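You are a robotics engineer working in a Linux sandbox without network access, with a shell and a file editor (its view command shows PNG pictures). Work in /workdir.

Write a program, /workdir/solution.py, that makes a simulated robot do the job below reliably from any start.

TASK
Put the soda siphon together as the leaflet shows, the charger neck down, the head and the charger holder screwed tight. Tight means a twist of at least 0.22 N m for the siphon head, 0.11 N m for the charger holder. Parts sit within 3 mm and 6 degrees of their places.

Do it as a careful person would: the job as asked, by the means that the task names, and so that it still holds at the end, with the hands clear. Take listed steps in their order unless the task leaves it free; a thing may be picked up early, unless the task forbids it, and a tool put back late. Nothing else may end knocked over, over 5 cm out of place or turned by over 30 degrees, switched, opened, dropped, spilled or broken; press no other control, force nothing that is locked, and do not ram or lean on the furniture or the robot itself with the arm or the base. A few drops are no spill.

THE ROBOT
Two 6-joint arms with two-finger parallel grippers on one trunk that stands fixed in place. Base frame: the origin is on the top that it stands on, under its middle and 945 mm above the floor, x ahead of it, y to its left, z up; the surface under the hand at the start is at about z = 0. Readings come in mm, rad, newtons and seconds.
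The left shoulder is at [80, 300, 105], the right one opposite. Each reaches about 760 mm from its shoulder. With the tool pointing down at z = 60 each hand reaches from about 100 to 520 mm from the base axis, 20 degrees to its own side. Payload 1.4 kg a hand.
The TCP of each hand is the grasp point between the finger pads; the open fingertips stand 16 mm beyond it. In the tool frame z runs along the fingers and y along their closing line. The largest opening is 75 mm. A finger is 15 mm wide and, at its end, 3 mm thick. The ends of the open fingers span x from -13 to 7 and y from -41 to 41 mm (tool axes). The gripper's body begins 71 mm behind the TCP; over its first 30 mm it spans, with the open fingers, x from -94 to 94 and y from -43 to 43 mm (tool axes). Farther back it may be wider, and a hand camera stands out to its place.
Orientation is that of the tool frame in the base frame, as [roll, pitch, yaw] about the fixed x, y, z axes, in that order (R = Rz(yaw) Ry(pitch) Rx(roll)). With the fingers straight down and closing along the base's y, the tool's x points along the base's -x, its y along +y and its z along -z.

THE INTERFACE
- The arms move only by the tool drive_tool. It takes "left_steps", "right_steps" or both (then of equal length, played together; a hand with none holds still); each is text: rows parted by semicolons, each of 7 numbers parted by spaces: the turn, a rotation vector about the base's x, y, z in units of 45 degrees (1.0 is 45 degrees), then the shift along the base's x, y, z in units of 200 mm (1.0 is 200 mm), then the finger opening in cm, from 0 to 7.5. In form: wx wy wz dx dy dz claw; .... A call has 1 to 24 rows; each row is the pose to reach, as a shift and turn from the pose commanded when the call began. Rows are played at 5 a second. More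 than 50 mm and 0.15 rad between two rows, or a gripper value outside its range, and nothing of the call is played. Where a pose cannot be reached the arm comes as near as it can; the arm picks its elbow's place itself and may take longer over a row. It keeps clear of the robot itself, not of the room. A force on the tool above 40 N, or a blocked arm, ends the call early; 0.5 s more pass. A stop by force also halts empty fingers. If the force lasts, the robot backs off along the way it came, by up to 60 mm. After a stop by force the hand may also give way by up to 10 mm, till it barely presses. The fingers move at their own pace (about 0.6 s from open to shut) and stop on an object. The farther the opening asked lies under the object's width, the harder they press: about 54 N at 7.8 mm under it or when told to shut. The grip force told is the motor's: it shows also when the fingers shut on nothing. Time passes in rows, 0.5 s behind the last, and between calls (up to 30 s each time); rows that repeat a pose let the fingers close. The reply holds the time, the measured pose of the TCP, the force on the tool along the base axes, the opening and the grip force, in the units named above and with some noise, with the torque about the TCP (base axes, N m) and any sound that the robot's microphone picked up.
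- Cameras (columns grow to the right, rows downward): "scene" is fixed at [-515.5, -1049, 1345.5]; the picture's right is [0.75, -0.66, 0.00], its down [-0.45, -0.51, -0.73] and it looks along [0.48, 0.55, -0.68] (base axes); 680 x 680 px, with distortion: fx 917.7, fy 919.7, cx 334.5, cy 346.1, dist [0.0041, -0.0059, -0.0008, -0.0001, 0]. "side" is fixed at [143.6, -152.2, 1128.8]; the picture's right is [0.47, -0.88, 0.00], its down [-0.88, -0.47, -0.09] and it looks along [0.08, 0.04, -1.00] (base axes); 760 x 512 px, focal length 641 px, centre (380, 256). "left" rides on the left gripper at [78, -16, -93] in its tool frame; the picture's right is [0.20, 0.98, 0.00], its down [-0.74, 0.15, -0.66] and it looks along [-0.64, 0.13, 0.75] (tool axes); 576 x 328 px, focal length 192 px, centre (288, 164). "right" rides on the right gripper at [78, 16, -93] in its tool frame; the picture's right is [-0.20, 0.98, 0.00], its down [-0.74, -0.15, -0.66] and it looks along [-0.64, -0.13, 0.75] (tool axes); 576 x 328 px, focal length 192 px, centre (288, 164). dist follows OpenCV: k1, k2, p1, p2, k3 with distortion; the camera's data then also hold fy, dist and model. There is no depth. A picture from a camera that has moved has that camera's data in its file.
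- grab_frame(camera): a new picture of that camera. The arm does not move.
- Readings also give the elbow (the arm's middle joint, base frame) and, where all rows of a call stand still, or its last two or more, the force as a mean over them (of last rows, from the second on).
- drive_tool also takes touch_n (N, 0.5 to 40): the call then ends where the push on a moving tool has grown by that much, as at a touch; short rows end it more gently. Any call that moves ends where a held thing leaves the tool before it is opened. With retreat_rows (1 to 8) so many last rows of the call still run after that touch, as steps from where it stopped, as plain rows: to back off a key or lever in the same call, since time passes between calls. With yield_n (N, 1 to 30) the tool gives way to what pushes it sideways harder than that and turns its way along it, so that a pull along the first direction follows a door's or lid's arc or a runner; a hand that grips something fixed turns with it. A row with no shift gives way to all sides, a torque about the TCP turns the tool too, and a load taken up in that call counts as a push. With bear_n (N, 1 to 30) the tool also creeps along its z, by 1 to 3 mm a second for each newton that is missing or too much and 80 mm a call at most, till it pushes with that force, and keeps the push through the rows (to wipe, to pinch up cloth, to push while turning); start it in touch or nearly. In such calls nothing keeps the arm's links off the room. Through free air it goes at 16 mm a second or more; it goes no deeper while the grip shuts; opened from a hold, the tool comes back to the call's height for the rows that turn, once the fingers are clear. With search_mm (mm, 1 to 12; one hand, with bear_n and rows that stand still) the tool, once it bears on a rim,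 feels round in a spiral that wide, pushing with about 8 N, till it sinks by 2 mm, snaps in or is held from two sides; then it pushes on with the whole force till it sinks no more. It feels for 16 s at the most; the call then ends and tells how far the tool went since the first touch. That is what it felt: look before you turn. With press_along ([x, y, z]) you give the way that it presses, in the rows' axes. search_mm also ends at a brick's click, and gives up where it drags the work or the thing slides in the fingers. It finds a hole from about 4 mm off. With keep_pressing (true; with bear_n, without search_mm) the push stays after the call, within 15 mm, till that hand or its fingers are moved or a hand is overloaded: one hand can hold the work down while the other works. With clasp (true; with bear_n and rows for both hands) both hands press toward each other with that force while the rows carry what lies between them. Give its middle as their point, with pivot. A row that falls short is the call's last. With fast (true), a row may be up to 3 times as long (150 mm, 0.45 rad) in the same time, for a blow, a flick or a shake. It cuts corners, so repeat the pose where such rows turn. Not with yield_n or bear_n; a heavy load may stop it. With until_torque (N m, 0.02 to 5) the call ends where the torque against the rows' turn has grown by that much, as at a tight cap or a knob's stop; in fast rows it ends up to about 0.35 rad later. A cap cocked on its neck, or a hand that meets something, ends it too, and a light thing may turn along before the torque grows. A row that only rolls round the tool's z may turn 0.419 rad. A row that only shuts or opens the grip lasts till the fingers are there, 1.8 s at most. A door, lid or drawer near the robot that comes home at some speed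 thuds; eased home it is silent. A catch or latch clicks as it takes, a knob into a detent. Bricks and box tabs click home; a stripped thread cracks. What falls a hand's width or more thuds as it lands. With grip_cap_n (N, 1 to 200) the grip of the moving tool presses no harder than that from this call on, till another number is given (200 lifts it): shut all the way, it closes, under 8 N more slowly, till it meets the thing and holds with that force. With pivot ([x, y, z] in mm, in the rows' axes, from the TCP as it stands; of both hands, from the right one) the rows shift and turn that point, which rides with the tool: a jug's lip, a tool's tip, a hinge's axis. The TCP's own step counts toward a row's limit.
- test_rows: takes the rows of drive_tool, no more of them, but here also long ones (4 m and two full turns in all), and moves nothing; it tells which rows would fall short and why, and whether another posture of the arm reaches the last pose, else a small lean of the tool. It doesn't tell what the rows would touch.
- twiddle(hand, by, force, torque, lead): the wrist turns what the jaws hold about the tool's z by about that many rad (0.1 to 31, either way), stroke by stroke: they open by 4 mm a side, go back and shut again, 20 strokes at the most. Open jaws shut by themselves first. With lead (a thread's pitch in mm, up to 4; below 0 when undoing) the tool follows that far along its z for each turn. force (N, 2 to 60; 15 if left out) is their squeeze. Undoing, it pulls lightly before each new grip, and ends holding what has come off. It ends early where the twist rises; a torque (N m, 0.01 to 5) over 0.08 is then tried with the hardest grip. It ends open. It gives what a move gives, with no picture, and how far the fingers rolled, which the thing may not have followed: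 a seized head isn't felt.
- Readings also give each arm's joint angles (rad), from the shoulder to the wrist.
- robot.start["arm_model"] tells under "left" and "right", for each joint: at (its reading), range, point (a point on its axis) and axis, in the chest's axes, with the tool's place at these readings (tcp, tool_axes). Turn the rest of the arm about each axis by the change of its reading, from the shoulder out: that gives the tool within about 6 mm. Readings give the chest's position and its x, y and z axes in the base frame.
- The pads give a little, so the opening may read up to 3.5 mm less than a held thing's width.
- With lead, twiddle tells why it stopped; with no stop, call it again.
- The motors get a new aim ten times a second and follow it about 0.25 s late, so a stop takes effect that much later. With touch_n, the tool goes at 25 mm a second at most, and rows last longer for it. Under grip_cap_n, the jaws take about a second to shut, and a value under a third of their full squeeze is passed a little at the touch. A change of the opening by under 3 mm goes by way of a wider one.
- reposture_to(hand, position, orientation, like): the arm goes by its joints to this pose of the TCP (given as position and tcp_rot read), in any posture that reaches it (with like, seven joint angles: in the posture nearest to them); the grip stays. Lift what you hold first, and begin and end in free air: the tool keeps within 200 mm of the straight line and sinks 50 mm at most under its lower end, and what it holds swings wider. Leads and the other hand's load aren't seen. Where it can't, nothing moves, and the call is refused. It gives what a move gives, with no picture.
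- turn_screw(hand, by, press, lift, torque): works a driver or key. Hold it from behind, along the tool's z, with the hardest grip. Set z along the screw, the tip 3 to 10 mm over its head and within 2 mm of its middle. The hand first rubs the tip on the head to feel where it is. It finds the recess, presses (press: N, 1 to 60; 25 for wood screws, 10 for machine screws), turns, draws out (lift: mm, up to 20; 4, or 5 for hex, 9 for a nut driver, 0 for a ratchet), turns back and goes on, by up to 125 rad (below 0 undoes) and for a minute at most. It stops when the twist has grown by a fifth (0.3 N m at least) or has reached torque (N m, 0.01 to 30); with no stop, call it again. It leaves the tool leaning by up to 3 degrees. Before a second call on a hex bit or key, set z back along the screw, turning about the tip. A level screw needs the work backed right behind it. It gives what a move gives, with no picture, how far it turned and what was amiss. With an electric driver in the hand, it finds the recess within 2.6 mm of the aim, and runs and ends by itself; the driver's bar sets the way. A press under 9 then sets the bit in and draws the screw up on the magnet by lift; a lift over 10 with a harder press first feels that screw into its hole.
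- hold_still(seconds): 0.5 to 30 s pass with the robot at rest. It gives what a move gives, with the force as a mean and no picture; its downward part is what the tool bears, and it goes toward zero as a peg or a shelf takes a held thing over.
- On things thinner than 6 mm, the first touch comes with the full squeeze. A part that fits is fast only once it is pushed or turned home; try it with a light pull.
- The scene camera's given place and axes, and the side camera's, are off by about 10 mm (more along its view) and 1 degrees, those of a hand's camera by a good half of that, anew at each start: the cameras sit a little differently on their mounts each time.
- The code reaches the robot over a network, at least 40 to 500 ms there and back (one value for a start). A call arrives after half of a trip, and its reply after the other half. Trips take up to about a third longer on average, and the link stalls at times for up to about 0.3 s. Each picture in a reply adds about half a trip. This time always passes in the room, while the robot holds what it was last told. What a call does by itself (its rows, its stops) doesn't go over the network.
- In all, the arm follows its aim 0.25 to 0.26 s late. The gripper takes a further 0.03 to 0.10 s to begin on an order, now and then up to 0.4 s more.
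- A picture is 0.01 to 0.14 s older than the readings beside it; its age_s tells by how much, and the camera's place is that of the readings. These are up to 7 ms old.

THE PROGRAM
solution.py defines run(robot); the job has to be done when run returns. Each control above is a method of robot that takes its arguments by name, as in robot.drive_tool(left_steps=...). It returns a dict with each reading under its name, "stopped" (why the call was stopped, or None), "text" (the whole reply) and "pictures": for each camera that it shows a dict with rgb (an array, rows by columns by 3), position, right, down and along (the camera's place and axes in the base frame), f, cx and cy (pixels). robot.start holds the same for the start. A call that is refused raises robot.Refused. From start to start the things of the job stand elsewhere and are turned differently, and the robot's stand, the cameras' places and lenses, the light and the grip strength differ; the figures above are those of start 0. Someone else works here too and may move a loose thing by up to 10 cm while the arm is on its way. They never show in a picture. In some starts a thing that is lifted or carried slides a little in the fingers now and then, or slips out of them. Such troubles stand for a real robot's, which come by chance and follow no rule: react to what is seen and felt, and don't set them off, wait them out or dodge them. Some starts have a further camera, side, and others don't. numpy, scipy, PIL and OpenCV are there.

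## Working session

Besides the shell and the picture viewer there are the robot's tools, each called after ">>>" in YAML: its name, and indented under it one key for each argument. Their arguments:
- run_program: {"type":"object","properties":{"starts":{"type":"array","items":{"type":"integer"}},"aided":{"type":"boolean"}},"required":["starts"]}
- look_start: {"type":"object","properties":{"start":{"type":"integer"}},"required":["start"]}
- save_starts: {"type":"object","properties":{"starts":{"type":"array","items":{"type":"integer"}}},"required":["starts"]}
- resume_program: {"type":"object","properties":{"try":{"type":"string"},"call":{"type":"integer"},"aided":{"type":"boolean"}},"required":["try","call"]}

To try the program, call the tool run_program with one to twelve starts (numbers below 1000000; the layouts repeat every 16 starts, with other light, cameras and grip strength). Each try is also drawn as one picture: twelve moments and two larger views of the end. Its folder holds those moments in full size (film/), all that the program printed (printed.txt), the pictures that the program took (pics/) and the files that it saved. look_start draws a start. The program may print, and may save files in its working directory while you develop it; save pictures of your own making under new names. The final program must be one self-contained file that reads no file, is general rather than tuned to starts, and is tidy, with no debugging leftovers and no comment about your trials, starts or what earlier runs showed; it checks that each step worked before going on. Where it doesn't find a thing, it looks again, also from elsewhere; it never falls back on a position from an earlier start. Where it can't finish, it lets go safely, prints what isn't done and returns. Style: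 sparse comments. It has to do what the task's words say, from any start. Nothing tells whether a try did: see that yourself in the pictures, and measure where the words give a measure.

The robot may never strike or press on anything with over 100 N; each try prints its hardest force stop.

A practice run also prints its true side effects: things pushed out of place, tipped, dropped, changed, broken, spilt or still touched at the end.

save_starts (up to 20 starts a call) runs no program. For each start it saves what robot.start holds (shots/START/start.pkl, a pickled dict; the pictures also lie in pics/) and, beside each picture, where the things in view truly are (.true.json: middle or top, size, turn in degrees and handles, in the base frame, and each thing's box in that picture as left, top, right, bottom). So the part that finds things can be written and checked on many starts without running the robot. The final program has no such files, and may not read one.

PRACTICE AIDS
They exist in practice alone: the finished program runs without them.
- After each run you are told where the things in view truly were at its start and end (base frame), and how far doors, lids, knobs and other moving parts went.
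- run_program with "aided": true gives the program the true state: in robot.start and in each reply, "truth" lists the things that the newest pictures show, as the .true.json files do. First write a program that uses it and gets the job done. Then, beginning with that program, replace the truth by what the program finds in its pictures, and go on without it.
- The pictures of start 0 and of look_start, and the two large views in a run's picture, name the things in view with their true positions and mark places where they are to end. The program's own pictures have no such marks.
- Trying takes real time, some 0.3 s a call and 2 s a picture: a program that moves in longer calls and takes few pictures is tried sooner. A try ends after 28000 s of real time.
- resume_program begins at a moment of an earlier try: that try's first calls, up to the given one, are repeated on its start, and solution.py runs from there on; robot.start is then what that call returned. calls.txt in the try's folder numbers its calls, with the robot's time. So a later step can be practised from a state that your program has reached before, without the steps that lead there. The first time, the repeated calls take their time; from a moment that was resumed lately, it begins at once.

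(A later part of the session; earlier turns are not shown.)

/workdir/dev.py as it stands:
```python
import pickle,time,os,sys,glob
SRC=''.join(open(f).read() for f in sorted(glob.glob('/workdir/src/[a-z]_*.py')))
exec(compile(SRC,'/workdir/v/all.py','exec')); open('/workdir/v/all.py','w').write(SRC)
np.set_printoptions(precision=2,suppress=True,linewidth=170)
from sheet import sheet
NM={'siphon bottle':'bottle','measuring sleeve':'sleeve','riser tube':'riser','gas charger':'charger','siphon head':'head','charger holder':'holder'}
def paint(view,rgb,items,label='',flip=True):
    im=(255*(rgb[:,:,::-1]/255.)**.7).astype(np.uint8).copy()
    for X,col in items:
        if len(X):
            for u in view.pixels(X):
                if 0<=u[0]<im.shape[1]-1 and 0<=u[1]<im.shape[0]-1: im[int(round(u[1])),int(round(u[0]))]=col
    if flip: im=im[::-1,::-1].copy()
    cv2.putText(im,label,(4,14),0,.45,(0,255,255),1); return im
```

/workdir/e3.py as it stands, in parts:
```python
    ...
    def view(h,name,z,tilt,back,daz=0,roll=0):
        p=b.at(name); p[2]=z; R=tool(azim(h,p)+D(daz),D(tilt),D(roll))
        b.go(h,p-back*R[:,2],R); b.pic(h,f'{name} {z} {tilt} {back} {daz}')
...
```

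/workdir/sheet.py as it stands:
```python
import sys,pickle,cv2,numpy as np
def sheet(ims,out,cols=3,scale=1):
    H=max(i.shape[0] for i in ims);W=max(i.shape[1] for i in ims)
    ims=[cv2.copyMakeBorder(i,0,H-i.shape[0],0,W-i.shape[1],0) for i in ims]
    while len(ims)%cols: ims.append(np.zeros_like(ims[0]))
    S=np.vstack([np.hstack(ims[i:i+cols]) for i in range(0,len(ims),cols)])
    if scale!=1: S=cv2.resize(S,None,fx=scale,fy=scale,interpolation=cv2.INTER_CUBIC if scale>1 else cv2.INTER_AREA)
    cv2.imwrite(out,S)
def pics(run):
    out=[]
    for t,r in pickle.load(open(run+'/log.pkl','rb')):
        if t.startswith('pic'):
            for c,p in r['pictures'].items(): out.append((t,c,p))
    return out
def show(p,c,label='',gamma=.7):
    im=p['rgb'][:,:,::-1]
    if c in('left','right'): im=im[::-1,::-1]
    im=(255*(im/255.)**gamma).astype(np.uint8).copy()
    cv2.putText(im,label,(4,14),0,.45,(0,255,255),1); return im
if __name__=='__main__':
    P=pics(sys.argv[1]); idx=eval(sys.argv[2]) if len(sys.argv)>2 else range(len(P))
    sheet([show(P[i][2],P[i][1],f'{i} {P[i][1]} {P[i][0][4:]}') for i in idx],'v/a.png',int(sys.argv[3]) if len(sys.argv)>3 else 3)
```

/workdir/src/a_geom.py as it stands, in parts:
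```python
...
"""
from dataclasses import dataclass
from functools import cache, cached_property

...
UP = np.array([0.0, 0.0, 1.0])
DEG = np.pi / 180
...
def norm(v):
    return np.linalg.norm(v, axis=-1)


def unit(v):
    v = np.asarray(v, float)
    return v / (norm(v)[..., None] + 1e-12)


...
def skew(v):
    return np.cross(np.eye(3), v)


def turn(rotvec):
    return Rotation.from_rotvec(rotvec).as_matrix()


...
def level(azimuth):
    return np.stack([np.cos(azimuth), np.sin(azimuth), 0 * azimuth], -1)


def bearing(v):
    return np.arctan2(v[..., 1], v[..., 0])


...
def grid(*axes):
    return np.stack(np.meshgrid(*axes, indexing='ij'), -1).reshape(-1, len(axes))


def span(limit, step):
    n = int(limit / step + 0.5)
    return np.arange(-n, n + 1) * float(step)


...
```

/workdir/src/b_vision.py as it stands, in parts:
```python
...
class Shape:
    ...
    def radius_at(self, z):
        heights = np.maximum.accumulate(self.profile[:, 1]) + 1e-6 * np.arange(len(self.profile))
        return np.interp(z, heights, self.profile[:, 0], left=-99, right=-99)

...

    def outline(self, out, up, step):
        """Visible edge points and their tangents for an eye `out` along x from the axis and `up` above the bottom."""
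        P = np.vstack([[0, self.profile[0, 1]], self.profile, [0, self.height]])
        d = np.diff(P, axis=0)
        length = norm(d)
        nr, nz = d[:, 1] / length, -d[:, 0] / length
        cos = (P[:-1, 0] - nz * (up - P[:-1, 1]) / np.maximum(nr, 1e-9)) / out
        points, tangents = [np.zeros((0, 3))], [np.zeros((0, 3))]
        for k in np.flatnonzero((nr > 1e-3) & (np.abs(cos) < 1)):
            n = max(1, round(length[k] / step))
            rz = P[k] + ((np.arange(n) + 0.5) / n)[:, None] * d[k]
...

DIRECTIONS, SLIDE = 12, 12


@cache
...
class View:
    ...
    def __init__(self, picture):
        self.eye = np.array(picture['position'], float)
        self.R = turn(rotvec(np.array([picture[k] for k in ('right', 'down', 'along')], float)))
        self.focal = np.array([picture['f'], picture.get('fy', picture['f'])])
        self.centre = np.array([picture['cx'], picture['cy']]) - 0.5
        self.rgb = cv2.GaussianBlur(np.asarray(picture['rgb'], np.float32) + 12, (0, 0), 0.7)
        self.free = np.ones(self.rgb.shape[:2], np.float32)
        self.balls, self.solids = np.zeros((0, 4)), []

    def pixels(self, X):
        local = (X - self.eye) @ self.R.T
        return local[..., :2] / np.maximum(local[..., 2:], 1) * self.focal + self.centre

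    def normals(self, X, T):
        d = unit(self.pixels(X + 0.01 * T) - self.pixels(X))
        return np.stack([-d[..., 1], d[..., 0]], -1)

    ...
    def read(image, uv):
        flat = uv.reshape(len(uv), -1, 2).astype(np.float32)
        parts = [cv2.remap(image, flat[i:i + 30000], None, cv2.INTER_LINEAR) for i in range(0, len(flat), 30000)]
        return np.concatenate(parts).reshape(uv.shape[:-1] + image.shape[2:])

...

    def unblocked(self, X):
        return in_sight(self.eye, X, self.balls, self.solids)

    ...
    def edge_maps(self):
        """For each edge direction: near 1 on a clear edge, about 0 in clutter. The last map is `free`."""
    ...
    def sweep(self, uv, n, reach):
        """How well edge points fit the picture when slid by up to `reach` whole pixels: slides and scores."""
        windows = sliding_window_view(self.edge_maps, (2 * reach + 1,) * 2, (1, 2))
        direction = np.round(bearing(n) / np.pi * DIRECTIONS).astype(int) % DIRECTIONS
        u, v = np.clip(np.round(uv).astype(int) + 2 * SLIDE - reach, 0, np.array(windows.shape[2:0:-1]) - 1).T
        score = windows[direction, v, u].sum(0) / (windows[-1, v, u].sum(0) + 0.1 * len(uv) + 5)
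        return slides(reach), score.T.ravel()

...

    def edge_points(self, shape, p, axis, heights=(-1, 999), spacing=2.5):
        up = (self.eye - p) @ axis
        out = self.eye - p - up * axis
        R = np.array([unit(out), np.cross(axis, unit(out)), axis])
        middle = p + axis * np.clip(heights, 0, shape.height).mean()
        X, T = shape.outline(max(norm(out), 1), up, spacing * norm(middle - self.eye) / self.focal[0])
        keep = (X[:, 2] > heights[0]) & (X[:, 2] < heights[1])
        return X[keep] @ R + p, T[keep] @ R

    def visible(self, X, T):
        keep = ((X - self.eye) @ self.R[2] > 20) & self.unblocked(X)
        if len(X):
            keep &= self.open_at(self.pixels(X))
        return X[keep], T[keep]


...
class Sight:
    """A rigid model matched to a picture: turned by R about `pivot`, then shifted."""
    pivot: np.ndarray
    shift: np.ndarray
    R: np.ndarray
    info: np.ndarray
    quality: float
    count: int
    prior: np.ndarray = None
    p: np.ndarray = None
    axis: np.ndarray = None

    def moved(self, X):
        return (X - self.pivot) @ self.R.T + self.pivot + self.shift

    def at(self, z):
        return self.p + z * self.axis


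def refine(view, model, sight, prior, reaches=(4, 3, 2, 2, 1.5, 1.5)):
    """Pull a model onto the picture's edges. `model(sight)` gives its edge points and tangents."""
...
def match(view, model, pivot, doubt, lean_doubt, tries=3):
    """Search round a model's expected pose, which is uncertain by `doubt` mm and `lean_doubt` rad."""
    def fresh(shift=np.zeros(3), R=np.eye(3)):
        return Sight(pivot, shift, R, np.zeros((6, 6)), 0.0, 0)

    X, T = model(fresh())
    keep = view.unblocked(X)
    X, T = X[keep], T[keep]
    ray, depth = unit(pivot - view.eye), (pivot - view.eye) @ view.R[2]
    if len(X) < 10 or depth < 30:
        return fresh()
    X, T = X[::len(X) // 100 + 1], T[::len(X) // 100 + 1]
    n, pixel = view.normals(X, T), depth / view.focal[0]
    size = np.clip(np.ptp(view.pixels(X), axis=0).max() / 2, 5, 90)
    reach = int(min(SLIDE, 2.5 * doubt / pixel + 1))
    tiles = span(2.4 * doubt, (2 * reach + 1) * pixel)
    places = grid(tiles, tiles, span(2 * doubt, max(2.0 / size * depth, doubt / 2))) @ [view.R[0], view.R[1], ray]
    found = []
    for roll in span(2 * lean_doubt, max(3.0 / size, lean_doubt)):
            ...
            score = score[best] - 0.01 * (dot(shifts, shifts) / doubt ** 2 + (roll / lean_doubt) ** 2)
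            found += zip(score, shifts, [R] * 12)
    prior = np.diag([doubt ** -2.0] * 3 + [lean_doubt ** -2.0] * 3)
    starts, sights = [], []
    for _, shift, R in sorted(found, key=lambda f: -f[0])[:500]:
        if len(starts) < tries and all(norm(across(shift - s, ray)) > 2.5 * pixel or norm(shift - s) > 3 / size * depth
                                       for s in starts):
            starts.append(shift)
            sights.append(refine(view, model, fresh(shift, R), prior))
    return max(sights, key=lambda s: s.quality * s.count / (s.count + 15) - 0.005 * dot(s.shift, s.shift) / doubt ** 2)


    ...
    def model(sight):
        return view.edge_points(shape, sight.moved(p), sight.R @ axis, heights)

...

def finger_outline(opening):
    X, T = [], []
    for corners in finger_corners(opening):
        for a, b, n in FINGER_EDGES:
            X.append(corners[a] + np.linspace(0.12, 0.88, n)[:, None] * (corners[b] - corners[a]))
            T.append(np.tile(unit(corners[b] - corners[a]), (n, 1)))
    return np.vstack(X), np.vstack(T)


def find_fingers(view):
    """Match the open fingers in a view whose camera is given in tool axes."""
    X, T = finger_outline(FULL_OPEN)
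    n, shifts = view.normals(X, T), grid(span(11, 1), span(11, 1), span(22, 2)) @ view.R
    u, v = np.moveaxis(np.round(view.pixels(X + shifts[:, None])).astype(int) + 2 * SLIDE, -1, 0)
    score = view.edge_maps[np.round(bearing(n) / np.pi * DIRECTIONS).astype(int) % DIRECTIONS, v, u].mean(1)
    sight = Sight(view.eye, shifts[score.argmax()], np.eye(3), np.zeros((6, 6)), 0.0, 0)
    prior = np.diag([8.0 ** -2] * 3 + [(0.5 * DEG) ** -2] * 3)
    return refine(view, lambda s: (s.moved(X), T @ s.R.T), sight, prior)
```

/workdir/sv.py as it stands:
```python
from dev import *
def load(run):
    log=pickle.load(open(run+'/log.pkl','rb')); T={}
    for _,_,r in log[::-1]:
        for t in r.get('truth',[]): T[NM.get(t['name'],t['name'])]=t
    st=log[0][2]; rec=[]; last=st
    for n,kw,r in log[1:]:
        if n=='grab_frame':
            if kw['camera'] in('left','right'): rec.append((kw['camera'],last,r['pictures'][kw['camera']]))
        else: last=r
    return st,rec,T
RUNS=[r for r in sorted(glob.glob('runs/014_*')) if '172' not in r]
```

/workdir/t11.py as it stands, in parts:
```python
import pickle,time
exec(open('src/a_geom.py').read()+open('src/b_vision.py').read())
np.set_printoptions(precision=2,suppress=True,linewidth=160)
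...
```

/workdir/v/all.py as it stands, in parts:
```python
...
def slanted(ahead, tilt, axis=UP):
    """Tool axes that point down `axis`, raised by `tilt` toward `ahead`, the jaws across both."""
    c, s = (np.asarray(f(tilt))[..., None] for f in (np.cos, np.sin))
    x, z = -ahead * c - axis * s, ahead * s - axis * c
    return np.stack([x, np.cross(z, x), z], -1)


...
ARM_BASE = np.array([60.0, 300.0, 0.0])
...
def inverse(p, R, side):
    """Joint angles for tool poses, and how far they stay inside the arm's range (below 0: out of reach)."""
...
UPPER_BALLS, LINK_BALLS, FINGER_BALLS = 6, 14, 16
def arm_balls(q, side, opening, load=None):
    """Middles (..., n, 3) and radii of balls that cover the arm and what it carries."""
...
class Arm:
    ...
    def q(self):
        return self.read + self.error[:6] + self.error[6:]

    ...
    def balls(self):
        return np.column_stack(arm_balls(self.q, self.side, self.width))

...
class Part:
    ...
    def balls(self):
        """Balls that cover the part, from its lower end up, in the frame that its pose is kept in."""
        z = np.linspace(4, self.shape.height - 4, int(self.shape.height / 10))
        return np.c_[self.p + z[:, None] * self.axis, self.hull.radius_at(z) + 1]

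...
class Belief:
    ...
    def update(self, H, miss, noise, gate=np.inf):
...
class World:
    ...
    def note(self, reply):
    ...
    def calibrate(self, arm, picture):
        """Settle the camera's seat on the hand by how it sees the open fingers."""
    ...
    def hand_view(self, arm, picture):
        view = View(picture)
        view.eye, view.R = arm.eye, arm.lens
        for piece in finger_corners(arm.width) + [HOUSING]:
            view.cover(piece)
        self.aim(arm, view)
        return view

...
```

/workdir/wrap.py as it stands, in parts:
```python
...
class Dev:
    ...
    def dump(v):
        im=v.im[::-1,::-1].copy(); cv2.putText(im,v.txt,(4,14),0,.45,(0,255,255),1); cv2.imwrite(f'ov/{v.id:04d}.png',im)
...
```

```bash
cd /workdir && python3 - <<'E'
import re
s=open('src/b_vision.py').read()
s=s.replace('''    def outline(self, out, up, step):
        """Visible edge points and their tangents for an eye `out` along x from the axis and `up` above the bottom."""
''','''    def lying(self, azimuth):
        """Pose on its side, its middle over the origin and its top toward `azimuth`."""
        slopes = span(0.2, 0.002)[:, None]
        heights = (self.profile[:, 0] * np.cos(slopes) - (self.profile[:, 1] - self.height / 2) * np.sin(slopes)).max(1)
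        axis = unit(level(azimuth) + UP * np.tan(slopes[heights.argmin()]))
        return UP * heights.min() - axis * self.height / 2, axis

    @lru_cache(3000)
    def outline(self, out, up, step):
        """Visible edge points and their tangents for an eye `out` along x from the axis and `up` above the bottom."""
''')
s=s.replace('''    def edge_points(self, shape, p, axis, heights=(-1, 999), spacing=2.5):
        up = (self.eye - p) @ axis
        out = self.eye - p - up * axis
        R = np.array([unit(out), np.cross(axis, unit(out)), axis])
        middle = p + axis * np.clip(heights, 0, shape.height).mean()
        X, T = shape.outline(max(norm(out), 1), up, spacing * norm(middle - self.eye) / self.focal[0])
        keep = (X[:, 2] > heights[0]) & (X[:, 2] < heights[1])
        return X[keep] @ R + p, T[keep] @ R
''','''    def edge_points(self, shape, p, axis, heights=(-1, 999), grain=1.0):
        up = (self.eye - p) @ axis
        out = self.eye - p - up * axis
        R = np.array([unit(out), skew(axis) @ unit(out), axis])
        out, up = max(round(norm(out) / grain), 1) * grain, round(up / grain) * grain
        reach = np.hypot(out, up - (max(heights[0], 0) + min(heights[1], shape.height)) / 2)
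        X, T = shape.outline(out, up, 2.5 * reach / self.focal[0])
        keep = (X[:, 2] > heights[0]) & (X[:, 2] < heights[1])
        return X[keep] @ R + p, T[keep] @ R
''')
s=s.replace('''    def normals(self, X, T):''','''    def ground(self, uv, z):
        """Where pixels' rays meet the level plane at height z; far off where they miss it."""
        ray = np.c_[(uv - self.centre) / self.focal, np.ones(len(uv))] @ self.R
        t = (z - self.eye[2]) / ray[:, 2:]
        return self.eye + ray * np.where(t > 0, t, 1e4)

    def normals(self, X, T):''')
s=s.replace('''    def unblocked(self, X):''','''    def likeness(self, rgb, colour):
        """Near 1 for that colour: brightness and two hues beside the counter's, then their spreads."""
        tint = np.log(np.maximum(rgb, 1) / self.white) @ TINTS
        return np.exp(-(norm((tint - colour[0]) / colour[1]) / 1.5) ** 4)

    def unblocked(self, X):''')
s=s.replace('''        self.balls, self.solids = np.zeros((0, 4)), []
''','''        self.balls, self.solids, self.white = np.zeros((0, 4)), [], None
''')
s=s.replace('''DIRECTIONS, SLIDE = 12, 12
''','''DIRECTIONS, SLIDE = 12, 12
TINTS = np.array([[1 / 3, 1 / 3, 1 / 3], [1, -1, 0], [0, 1, -1]]).T
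''')
s=s.replace('''def finger_outline(opening):''','''def colour_match(view, part, sight):
    """The share of a sighted part that has the part's colour."""
    z = np.linspace(*part.coloured, 5)[:, None, None]
    side = unit(np.cross(sight.axis, sight.pivot - view.eye)) * np.array([[-0.6], [0], [0.6]])
    X = (sight.at(z) + side * part.shape.radius_at(z)).reshape(-1, 3)
    X = view.visible(X, X)[0]
    return view.likeness(view.read(view.rgb, view.pixels(X)), part.colour).mean() if len(X) > 2 else 0.5


def scan(view, part, rests, within, tries=4):
    """Sightings of a part that rests in one of the poses `rests`, shifted over the counter to places `within`."""
    tint = cv2.dilate(cv2.blur(view.likeness(view.rgb, part.colour), (3, 3)), np.ones((5, 5))) * view.free
    tile, mark = 2 * SLIDE + 1, np.mean(part.coloured)
    corners = grid(*(np.linspace(0, n - tile, n // tile + 1).astype(int) for n in tint.shape[::-1]))
    tint = sliding_window_view(tint, (tile, tile))[corners[:, 1], corners[:, 0]].swapaxes(1, 2).reshape(len(corners), -1)
    tiles, tint = corners[tint.max(1) > 0.5] + SLIDE, tint[tint.max(1) > 0.5]
    found = []
    for foot, axis, heights in rests:
        X = view.ground(tiles, foot[2] + mark * axis[2])
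        near = np.flatnonzero((norm(X - view.eye) < 650) & within(X))
        for i in near[view.unblocked(X[near])]:
            E, T = view.edge_points(part.shape, X[i] - mark * axis, axis, heights, grain=20)
            E, T = E[::len(E) // 70 + 1], T[::len(E) // 70 + 1]
            slide, score = view.sweep(view.pixels(E), view.normals(E, T), SLIDE)
            j = (score * tint[i]).argmax()
            found.append((score[j] * tint[i, j], view.ground(tiles[i] + slide[j:j + 1], X[i, 2])[0], axis, heights))
    sights = []
    for _, middle, axis, heights in sorted(found, key=lambda f: -f[0])[:tries]:
        p, doubt = middle - mark * axis, 0.025 * norm(middle - view.eye)
        sight = refine(view, lambda s: view.edge_points(part.shape, s.moved(p), s.R @ axis, heights),
                       Sight(middle), np.diag([doubt ** -2.0] * 3 + [(4 * DEG) ** -2] * 3))
        sight.p, sight.axis, sight.rest = sight.moved(p), sight.R @ axis, (p, axis, heights)
        sight.merit = sight.quality * sight.count / (sight.count + 12) * min(1, 2 * colour_match(view, part, sight))
        sights.append(sight)
    return sights


def frame_score(view, corners, places, slack):
    """How well a rectangle's edges fit the picture at each place (x, y, turn), within `slack` pixels."""
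    sides = np.roll(corners, -1, 0) - corners
    X = (corners[:, None] + np.linspace(0.05, 0.95, 10)[:, None] * sides[:, None]).reshape(-1, 3)
    R = np.swapaxes(turn(places[:, 2:] * UP), 1, 2)
    X, T = X @ R + places[:, None] * [1, 1, 0], np.repeat(unit(sides), 10, 0) @ R
    maps = np.array([cv2.dilate(m, np.ones((2 * slack + 1,) * 2)) - cv2.blur(np.abs(m), (25, 25))
                     for m in view.edge_maps[:-1]]) * view.edge_maps[-1]
    direction = np.round(bearing(view.normals(X, T)) / np.pi * DIRECTIONS).astype(int) % DIRECTIONS
    u, v = np.moveaxis(np.clip(view.pixels(X) + 2 * SLIDE + 0.5, 0, np.array(maps.shape[:0:-1]) - 1).astype(int), -1, 0)
    return (maps[direction, v, u] * ((X - view.eye) @ view.R[2] > 50)).sum(1)


def finger_outline(opening):''')
s=s.replace('''    shift: np.ndarray
    R: np.ndarray
    info: np.ndarray
    quality: float
    count: int
    prior: np.ndarray = None
    p: np.ndarray = None
    axis: np.ndarray = None
''','''    shift: np.ndarray = field(default_factory=lambda: np.zeros(3))
    R: np.ndarray = field(default_factory=lambda: np.eye(3))
    quality = merit = count = 0
    info = prior = p = axis = rest = None
''')
s=s.replace('''    def fresh(shift=np.zeros(3), R=np.eye(3)):
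        return Sight(pivot, shift, R, np.zeros((6, 6)), 0.0, 0)

    X, T = model(fresh())''','''    X, T = model(Sight(pivot))''').replace("return fresh()","return Sight(pivot)").replace("fresh(shift, R)","Sight(pivot, shift, R)")
s=s.replace("Sight(view.eye, shifts[score.argmax()], np.eye(3), np.zeros((6, 6)), 0.0, 0)","Sight(view.eye, shifts[score.argmax()])")
open('src/b_vision.py','w').write(s)
s=open('src/a_geom.py').read()
s=s.replace("from dataclasses import dataclass\nfrom functools import cache, cached_property","from dataclasses import dataclass, field\nfrom functools import cache, cached_property, lru_cache")
s=s.replace("    return np.cross(np.eye(3), v)","    return np.array([[0, -v[2], v[1]], [v[2], 0, -v[0]], [-v[1], v[0], 0]])")
s=s.replace("    return np.linalg.norm(v, axis=-1)","    return np.sqrt(np.square(v).sum(-1))")
open('src/a_geom.py','w').write(s)
E
cat > s4.py <<'E'
from sv import *
COL=dict(bottle=([-.45,0,.02],[.45,.08,.08],(25,130)),sleeve=([0,-.02,-.02],[.5,.08,.08],(8,48)),riser=([-.6,-.5,-.5],[.6,.22,.18],(162,169)),charger=([-.7,.22,.7],[.6,.13,.22],(26,58)),head=([-1.25,0,-.03],[.5,.1,.1],(6,36)),holder=([-.8,.95,.03],[.6,.3,.15],(10,54)))
out={}
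for run in RUNS[int(sys.argv[1])::2]:
    st,rec,T=load(run); w=World(); w.note(st); t0=time.time()
    for a in w.arms: w.calibrate(a,st['pictures'][a.name])
    C={k:[] for k in COL}
    for i,(cam,r,pic) in enumerate(rec):
        w.note(r); a=getattr(w,cam); v=w.hand_view(a,pic); v.balls=np.vstack([v.balls,a.balls()[:12]])
        G=grid(np.arange(0,450,15.),np.arange(-400,450,15.),[0.]); G=v.visible(G,G)[0]; v.white=np.median(v.read(v.rgb,v.pixels(G)),0)
        for k,(m,s,c) in COL.items():
            part=getattr(w,k); part.colour,part.coloured=(m,s),c; z,h={'riser':(6,47),'charger':(36,17)}.get(k,(0,-1))
            for s in scan(v,part,[(UP*z,UP,(h,999))],lambda X:(X[:,0]>-70)&(X[:,0]<600)&(np.abs(X[:,1])<600)):
                C[k].append((i,s.merit,s.quality,s.count,s.rest[0],s.p,norm(s.p-v.eye)))
    out[run]=(C,T); print(run,time.time()-t0)
pickle.dump(out,open(f'v/cand{sys.argv[1]}.pkl','wb'))
E
for i in 0 1; do OMP_NUM_THREADS=1 timeout 500 python3 s4.py $i & done; wait; cat > s5.py <<'E'
from dev import *
D={}; [D.update(pickle.load(open(f'v/cand{i}.pkl','rb'))) for i in(0,1)]
for k in NM.values():
    tr=[];fa=[];row=[];er=[]
    for run,(C,T) in sorted(D.items()):
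        c=C[k]; P=np.array([x[4] for x in c]); m=np.array([x[1] for x in c]); vi=np.array([x[0] for x in c]); e=norm((P-T[k]['centre'])[:,:2]); d=np.array([x[6] for x in c])
        for i in set(vi):
            if ((vi==i)&(e<45)).any(): j=np.flatnonzero((vi==i)&(e<45)); j=j[m[j].argmax()]; tr.append(m[j]); er+=[e[j]]*int(m[j]>.45)
        fa+=list(m[e>=45]); near=norm(P[:,None]-P)<35
        tot=sum((near*(vi==i)*np.maximum(m-.3,0)).max(1) for i in set(vi)); row.append(f'{tot[e<45].max(initial=0):.1f}/{tot[e>=45].max(initial=0):.1f}')
    print(k,'true',np.percentile(tr,[10,25,50,90]),'false',np.percentile(fa,[50,90,99,100]),'err',np.percentile(er,[50,90,100]),'\n   ',*row)
E
python3 s5.py
```

```text
runs/014_start161 14.891999006271362
runs/014_start163 11.623748540878296
runs/014_start165 13.316613912582397
runs/014_start167 12.751535415649414
runs/014_start170 13.014908075332642
runs/014_start160 13.803199052810669
runs/014_start162 11.178447961807251
runs/014_start164 12.010703802108765
runs/014_start166 11.91016173362732
runs/014_start168 12.972092151641846
runs/014_start171 11.230642318725586
bottle true [0.3  0.42 0.58 0.73] false [0.21 0.32 0.43 0.54] err [19.33 32.92 44.69] 
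    1.5/0.7 1.1/1.1 2.2/0.1 1.8/0.2 1.9/1.2 1.6/0.1 1.6/1.0 0.9/0.2 2.3/0.1 1.3/0.7 1.6/1.6
sleeve true [0.45 0.49 0.56 0.63] false [0.22 0.32 0.42 0.58] err [20.17 38.35 44.11] 
    0.9/0.7 1.2/0.5 1.1/0.1 1.4/0.1 0.7/0.7 0.7/0.1 1.0/0.1 1.3/0.1 0.8/0.1 0.6/0.0 0.5/0.1
riser true [0.11 0.32 0.63 0.78] false [0.11 0.37 0.6  0.64] err [17.31 34.05 41.68] 
    1.5/0.7 1.6/1.6 1.9/0.0 3.0/0.0 1.0/0.4 2.2/0.4 0.8/0.8 0.6/0.3 1.9/0.1 1.0/0.1 0.6/0.4
charger true [0.34 0.41 0.49 0.62] false [0.06 0.39 0.55 0.56] err [20.03 32.71 44.51] 
    1.7/0.2 1.3/1.2 0.9/0.0 1.0/0.4 1.0/0.5 1.4/0.7 1.0/0.7 0.9/0.4 1.1/0.0 0.8/0.0 0.8/0.5
head true [0.34 0.52 0.57 0.64] false [0.22 0.34 0.56 0.6 ] err [19.65 34.23 44.96] 
    0.8/0.9 1.5/0.9 0.8/0.1 2.0/1.3 1.2/0.2 1.3/0.1 0.7/0.7 1.6/0.1 1.9/0.1 1.3/0.1 1.1/0.9
holder true [0.28 0.5  0.67 0.75] false [0.18 0.42 0.72 0.76] err [16.67 34.19 42.62] 
    1.3/1.3 1.3/0.6 1.5/0.4 1.8/0.8 2.1/0.0 1.8/0.5 2.1/1.2 2.8/0.3 1.6/1.3 1.3/1.0 1.7/0.4
```

```bash
cd /workdir && cat > s5.py <<'E'
from dev import *
D={}; [D.update(pickle.load(open(f'v/cand{i}.pkl','rb'))) for i in(0,1)]
for k in NM.values():
    row=[]; fa=[]
    for run,(C,T) in sorted(D.items()):
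        c=C[k]; P=np.array([x[4] for x in c]); m=np.array([x[1] for x in c]); vi=np.array([x[0] for x in c]); e=norm((P-T[k]['centre'])[:,:2]); d=np.array([x[6] for x in c])
        near=np.exp(-(norm(P[:,None]-P)/(.13*np.hypot(d[:,None],d)))**2); W=near*np.maximum(m-.3,0)
        tot=sum((W*(vi==i)).max(1) for i in set(vi)); j=tot.argmax(); wt=W[j]/d**2; est=wt@P/wt.sum()
        row.append(f'{tot[j]:.1f}/{tot[e>=100].max(initial=0):.1f}({norm((est-T[k]["centre"])[:2]):.0f})'); fa+=[(round(x[1],2),x[3],run[-3:],x[0],x[4][:2].round().tolist()) for x,ee in zip(c,e) if ee>100 and x[1]>.45]
    print(k,*row,'\n    ',sorted(fa)[::-1][:6])
E
python3 s5.py | sed 's/np.float64//g'
```

```text
bottle 1.7/0.4(12) 1.1/0.1(22) 2.1/0.1(12) 1.7/0.4(8) 1.8/0.3(16) 1.5/0.1(9) 1.5/0.3(12) 0.9/0.5(12) 2.3/0.2(3) 1.2/0.2(12) 1.5/0.8(26) 
     [(0.45, 29, '167', 5, [399.0, -204.0])]
sleeve 1.3/0.1(7) 1.1/0.1(18) 1.1/0.2(7) 1.3/0.1(7) 1.0/0.2(28) 0.9/0.1(18) 1.4/0.1(8) 1.2/0.2(9) 0.8/0.2(5) 0.6/0.1(16) 0.5/0.0(16) 
     []
riser 1.5/0.1(8) 1.6/0.0(35) 1.9/0.0(3) 2.9/0.4(4) 1.0/0.1(11) 2.2/0.0(16) 1.4/0.1(7) 0.9/0.2(27) 1.9/0.0(3) 1.0/0.1(11) 0.6/0.2(29) 
     []
charger 1.4/0.0(10) 1.2/0.0(26) 0.9/0.0(13) 0.9/0.0(9) 1.0/0.3(15) 1.3/0.5(16) 1.1/0.3(13) 0.9/0.0(4) 1.0/0.0(4) 0.8/0.0(17) 0.9/0.0(28) 
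     []
head 1.3/0.1(23) 1.4/0.2(22) 0.7/0.0(13) 1.9/0.5(21) 1.1/0.3(8) 1.3/0.4(15) 1.2/0.2(4) 1.6/0.5(7) 1.8/0.1(13) 1.8/0.1(11) 1.2/0.2(31) 
     [(0.49, 18, '164', 9, [-12.0, 55.0]), (0.46, 47, '164', 10, [241.0, 57.0]), (0.46, 12, '161', 9, [15.0, 37.0])]
holder 1.9/0.0(24) 1.3/0.1(17) 1.7/0.7(12) 2.2/1.5(16) 2.0/0.0(10) 1.7/0.1(7) 1.9/0.0(11) 2.8/1.2(9) 1.6/0.1(11) 2.1/0.2(5) 1.7/0.1(22) 
     []
```

```bash
cd /workdir && cat > s6.py <<'E'
from dev import *
az=span(np.pi,5*DEG)
def ins(xy,zs,t,side=1):
    R=slanted(level(az),t*DEG); return np.min([inverse(np.r_[xy,z],R,side)[1] for z in zs],0).max()
def arc(xy,z,side=1):
    return max(((inverse(np.r_[xy,z],slanted(level(az),t*DEG),side)[1]>.08).sum()*5) for t in(50,60,70))
def hold(xy,side=1):
    R=slanted(level(az),88*DEG); p=np.r_[xy,115]; q,room=inverse(p-np.array([0,70])[:,None,None]*level(az),R,side); ok=room.min(0)>.06
    X,r=arm_balls(q[:,ok],side,75.); own=(norm(X[...,LINK_BALLS:,None,:]-X[...,None,:UPPER_BALLS,:]).min(-1)-46-r[LINK_BALLS:]).min((0,2)); st=(norm((X[...,LINK_BALLS:,:]-ARM_BASE)[...,:2])-52-r[LINK_BALLS:]).min((0,2))
    return int(((own>12)&(st>12)).sum()*5)
ys=np.arange(-210,211,35)
for name,f in(('sleeve30',lambda xy:ins(xy,(200,265),30)*100),('sleeve65',lambda xy:ins(xy,(200,265),65)*100),('sleeve90',lambda xy:ins(xy,(200,265),90)*100),('riser55',lambda xy:ins(xy,(205,300,382),55)*100),('riser65',lambda xy:ins(xy,(205,300,382),65)*100),('holder55',lambda xy:ins(xy,(275,360),55)*100),('arc',lambda xy:arc(xy,236)),('hold',hold)):
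    print(name,'left arm; y =',ys)
    for x in(160,220,280,340,400,460): print(x,' '.join(f'{f(np.array([x,y])):4.0f}' for y in ys))
E
python3 s6.py
```

```text
sleeve30 left arm; y = [-210 -175 -140 -105  -70  -35    0   35   70  105  140  175  210]
160  -30  -30  -30    8   16   20   21   19   17   13    8    3   -3
220  -30  -30  -30   -8   13   18   20   20   19   17   14   11    7
280  -30  -30  -30  -30    1   13   18   20   21   20   19   17   15
340  -30  -30  -30  -30  -30  -11   11   16   19   20   21   20   20
400  -30  -30  -30  -30  -30  -30  -30    0   11   15   17   19   20
460  -30  -30  -30  -30  -30  -30  -30  -30  -30  -30    1    8   11
sleeve65 left arm; y = [-210 -175 -140 -105  -70  -35    0   35   70  105  140  175  210]
160   75   75   75   75   75   75   71   67   65   56   48   36   10
220   75   75   75   75   75   75   75   70   67   65   58   52   45
280   71   75   75   75   75   75   75   75   72   69   66   64   61
340   54   74   75   75   75   75   75   75   75   75   72   70   69
400   26   52   71   75   75   75   75   75   75   75   75   75   75
460  -30   17   44   63   75   75   75   75   75   75   75   75   75
sleeve90 left arm; y = [-210 -175 -140 -105  -70  -35    0   35   70  105  140  175  210]
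160   75   75   64   57   48   40   33   26   22   21   -0 -112 -112
220   75   75   70   61   53   45   38   32   26   23   22   14   -0
280   75   75   75   68   60   53   46   38   34   29   25   23   22
340   75   75   75   75   69   60   55   48   43   37   33   31   29
400   75   75   75   75   75   72   66   60   54   50   46   42   40
460   75   75   75   75   75   75   75   73   67   63   60   56   55
riser55 left arm; y = [-210 -175 -140 -105  -70  -35    0   35   70  105  140  175  210]
160  -30  -30  -30   14   33   33   31   28   23   17   11    4   -3
220  -30  -30  -30   -6   23   33   33   31   27   23   19   14   10
280  -30  -30  -30  -30    1   25   33   33   31   29   26   23   21
340  -30  -30  -30  -30  -30   -8   19   32   33   33   32   30   29
400  -30  -30  -30  -30  -30  -30  -30   -0   19   30   33   33   33
460  -30  -30  -30  -30  -30  -30  -30  -30  -30  -30    0   12   19
riser65 left arm; y = [-210 -175 -140 -105  -70  -35    0   35   70  105  140  175  210]
160  -17   26   47   62   67   64   60   55   48   41   33   25  -21
220  -30   13   38   54   67   66   63   59   54   49   43   37   32
280  -30  -30   21   42   57   68   66   64   60   57   53   49   45
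340  -30  -30  -30   21   40   54   64   67   65   63   61   59   57
400  -30  -30  -30  -30   11   32   46   56   64   68   67   65   64
460  -30  -30  -30  -30  -30  -30   14   30   42   50   56   61   64
holder55 left arm; y = [-210 -175 -140 -105  -70  -35    0   35   70  105  140  175  210]
160  -30  -30   18   41   45   44   42   38   32   26   19   12    5
220  -30  -30    1   30   45   45   44   41   37   33   28   23   18
280  -30  -30  -30    9   33   45   45   44   42   39   36   33   30
340  -30  -30  -30  -30    6   29   44   45   45   44   42   41   39
400  -30  -30  -30  -30  -30  -18   16   33   44   45   45   45   44
460  -30  -30  -30  -30  -30  -30  -30  -30    9   23   33   39   44
arc left arm; y = [-210 -175 -140 -105  -70  -35    0   35   70  105  140  175  210]
160  125  130  135  135  135  130  125  120  110  100   85   65   40
220  120  130  135  135  135  135  130  125  120  115  105   90   80
280  110  125  130  135  135  135  135  130  125  120  120  115  110
340  100  115  120  135  135  135  135  135  135  125  125  125  120
400   80  100  110  125  130  135  135  135  135  135  135  135  135
460   50   75   90  105  120  125  130  135  135  135  135  135  135
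hold left arm; y = [-210 -175 -140 -105  -70  -35    0   35   70  105  140  175  210]
160   95   90   85   80   40   15    0    0    0    0    0    0    0
220   90   90   85   80   65   30    5    0    0    0    0    0    0
280  100   95   90   85   85   55   30   10    0    0    0    0    0
340  100   95   90   90   90   85   80   45   20   10    0    0    0
400  100  100  100   95   90   85   85   80   80   50   40   20   20
460  105  105  100   95  100   95   90   90   85   85   80   80   80
```

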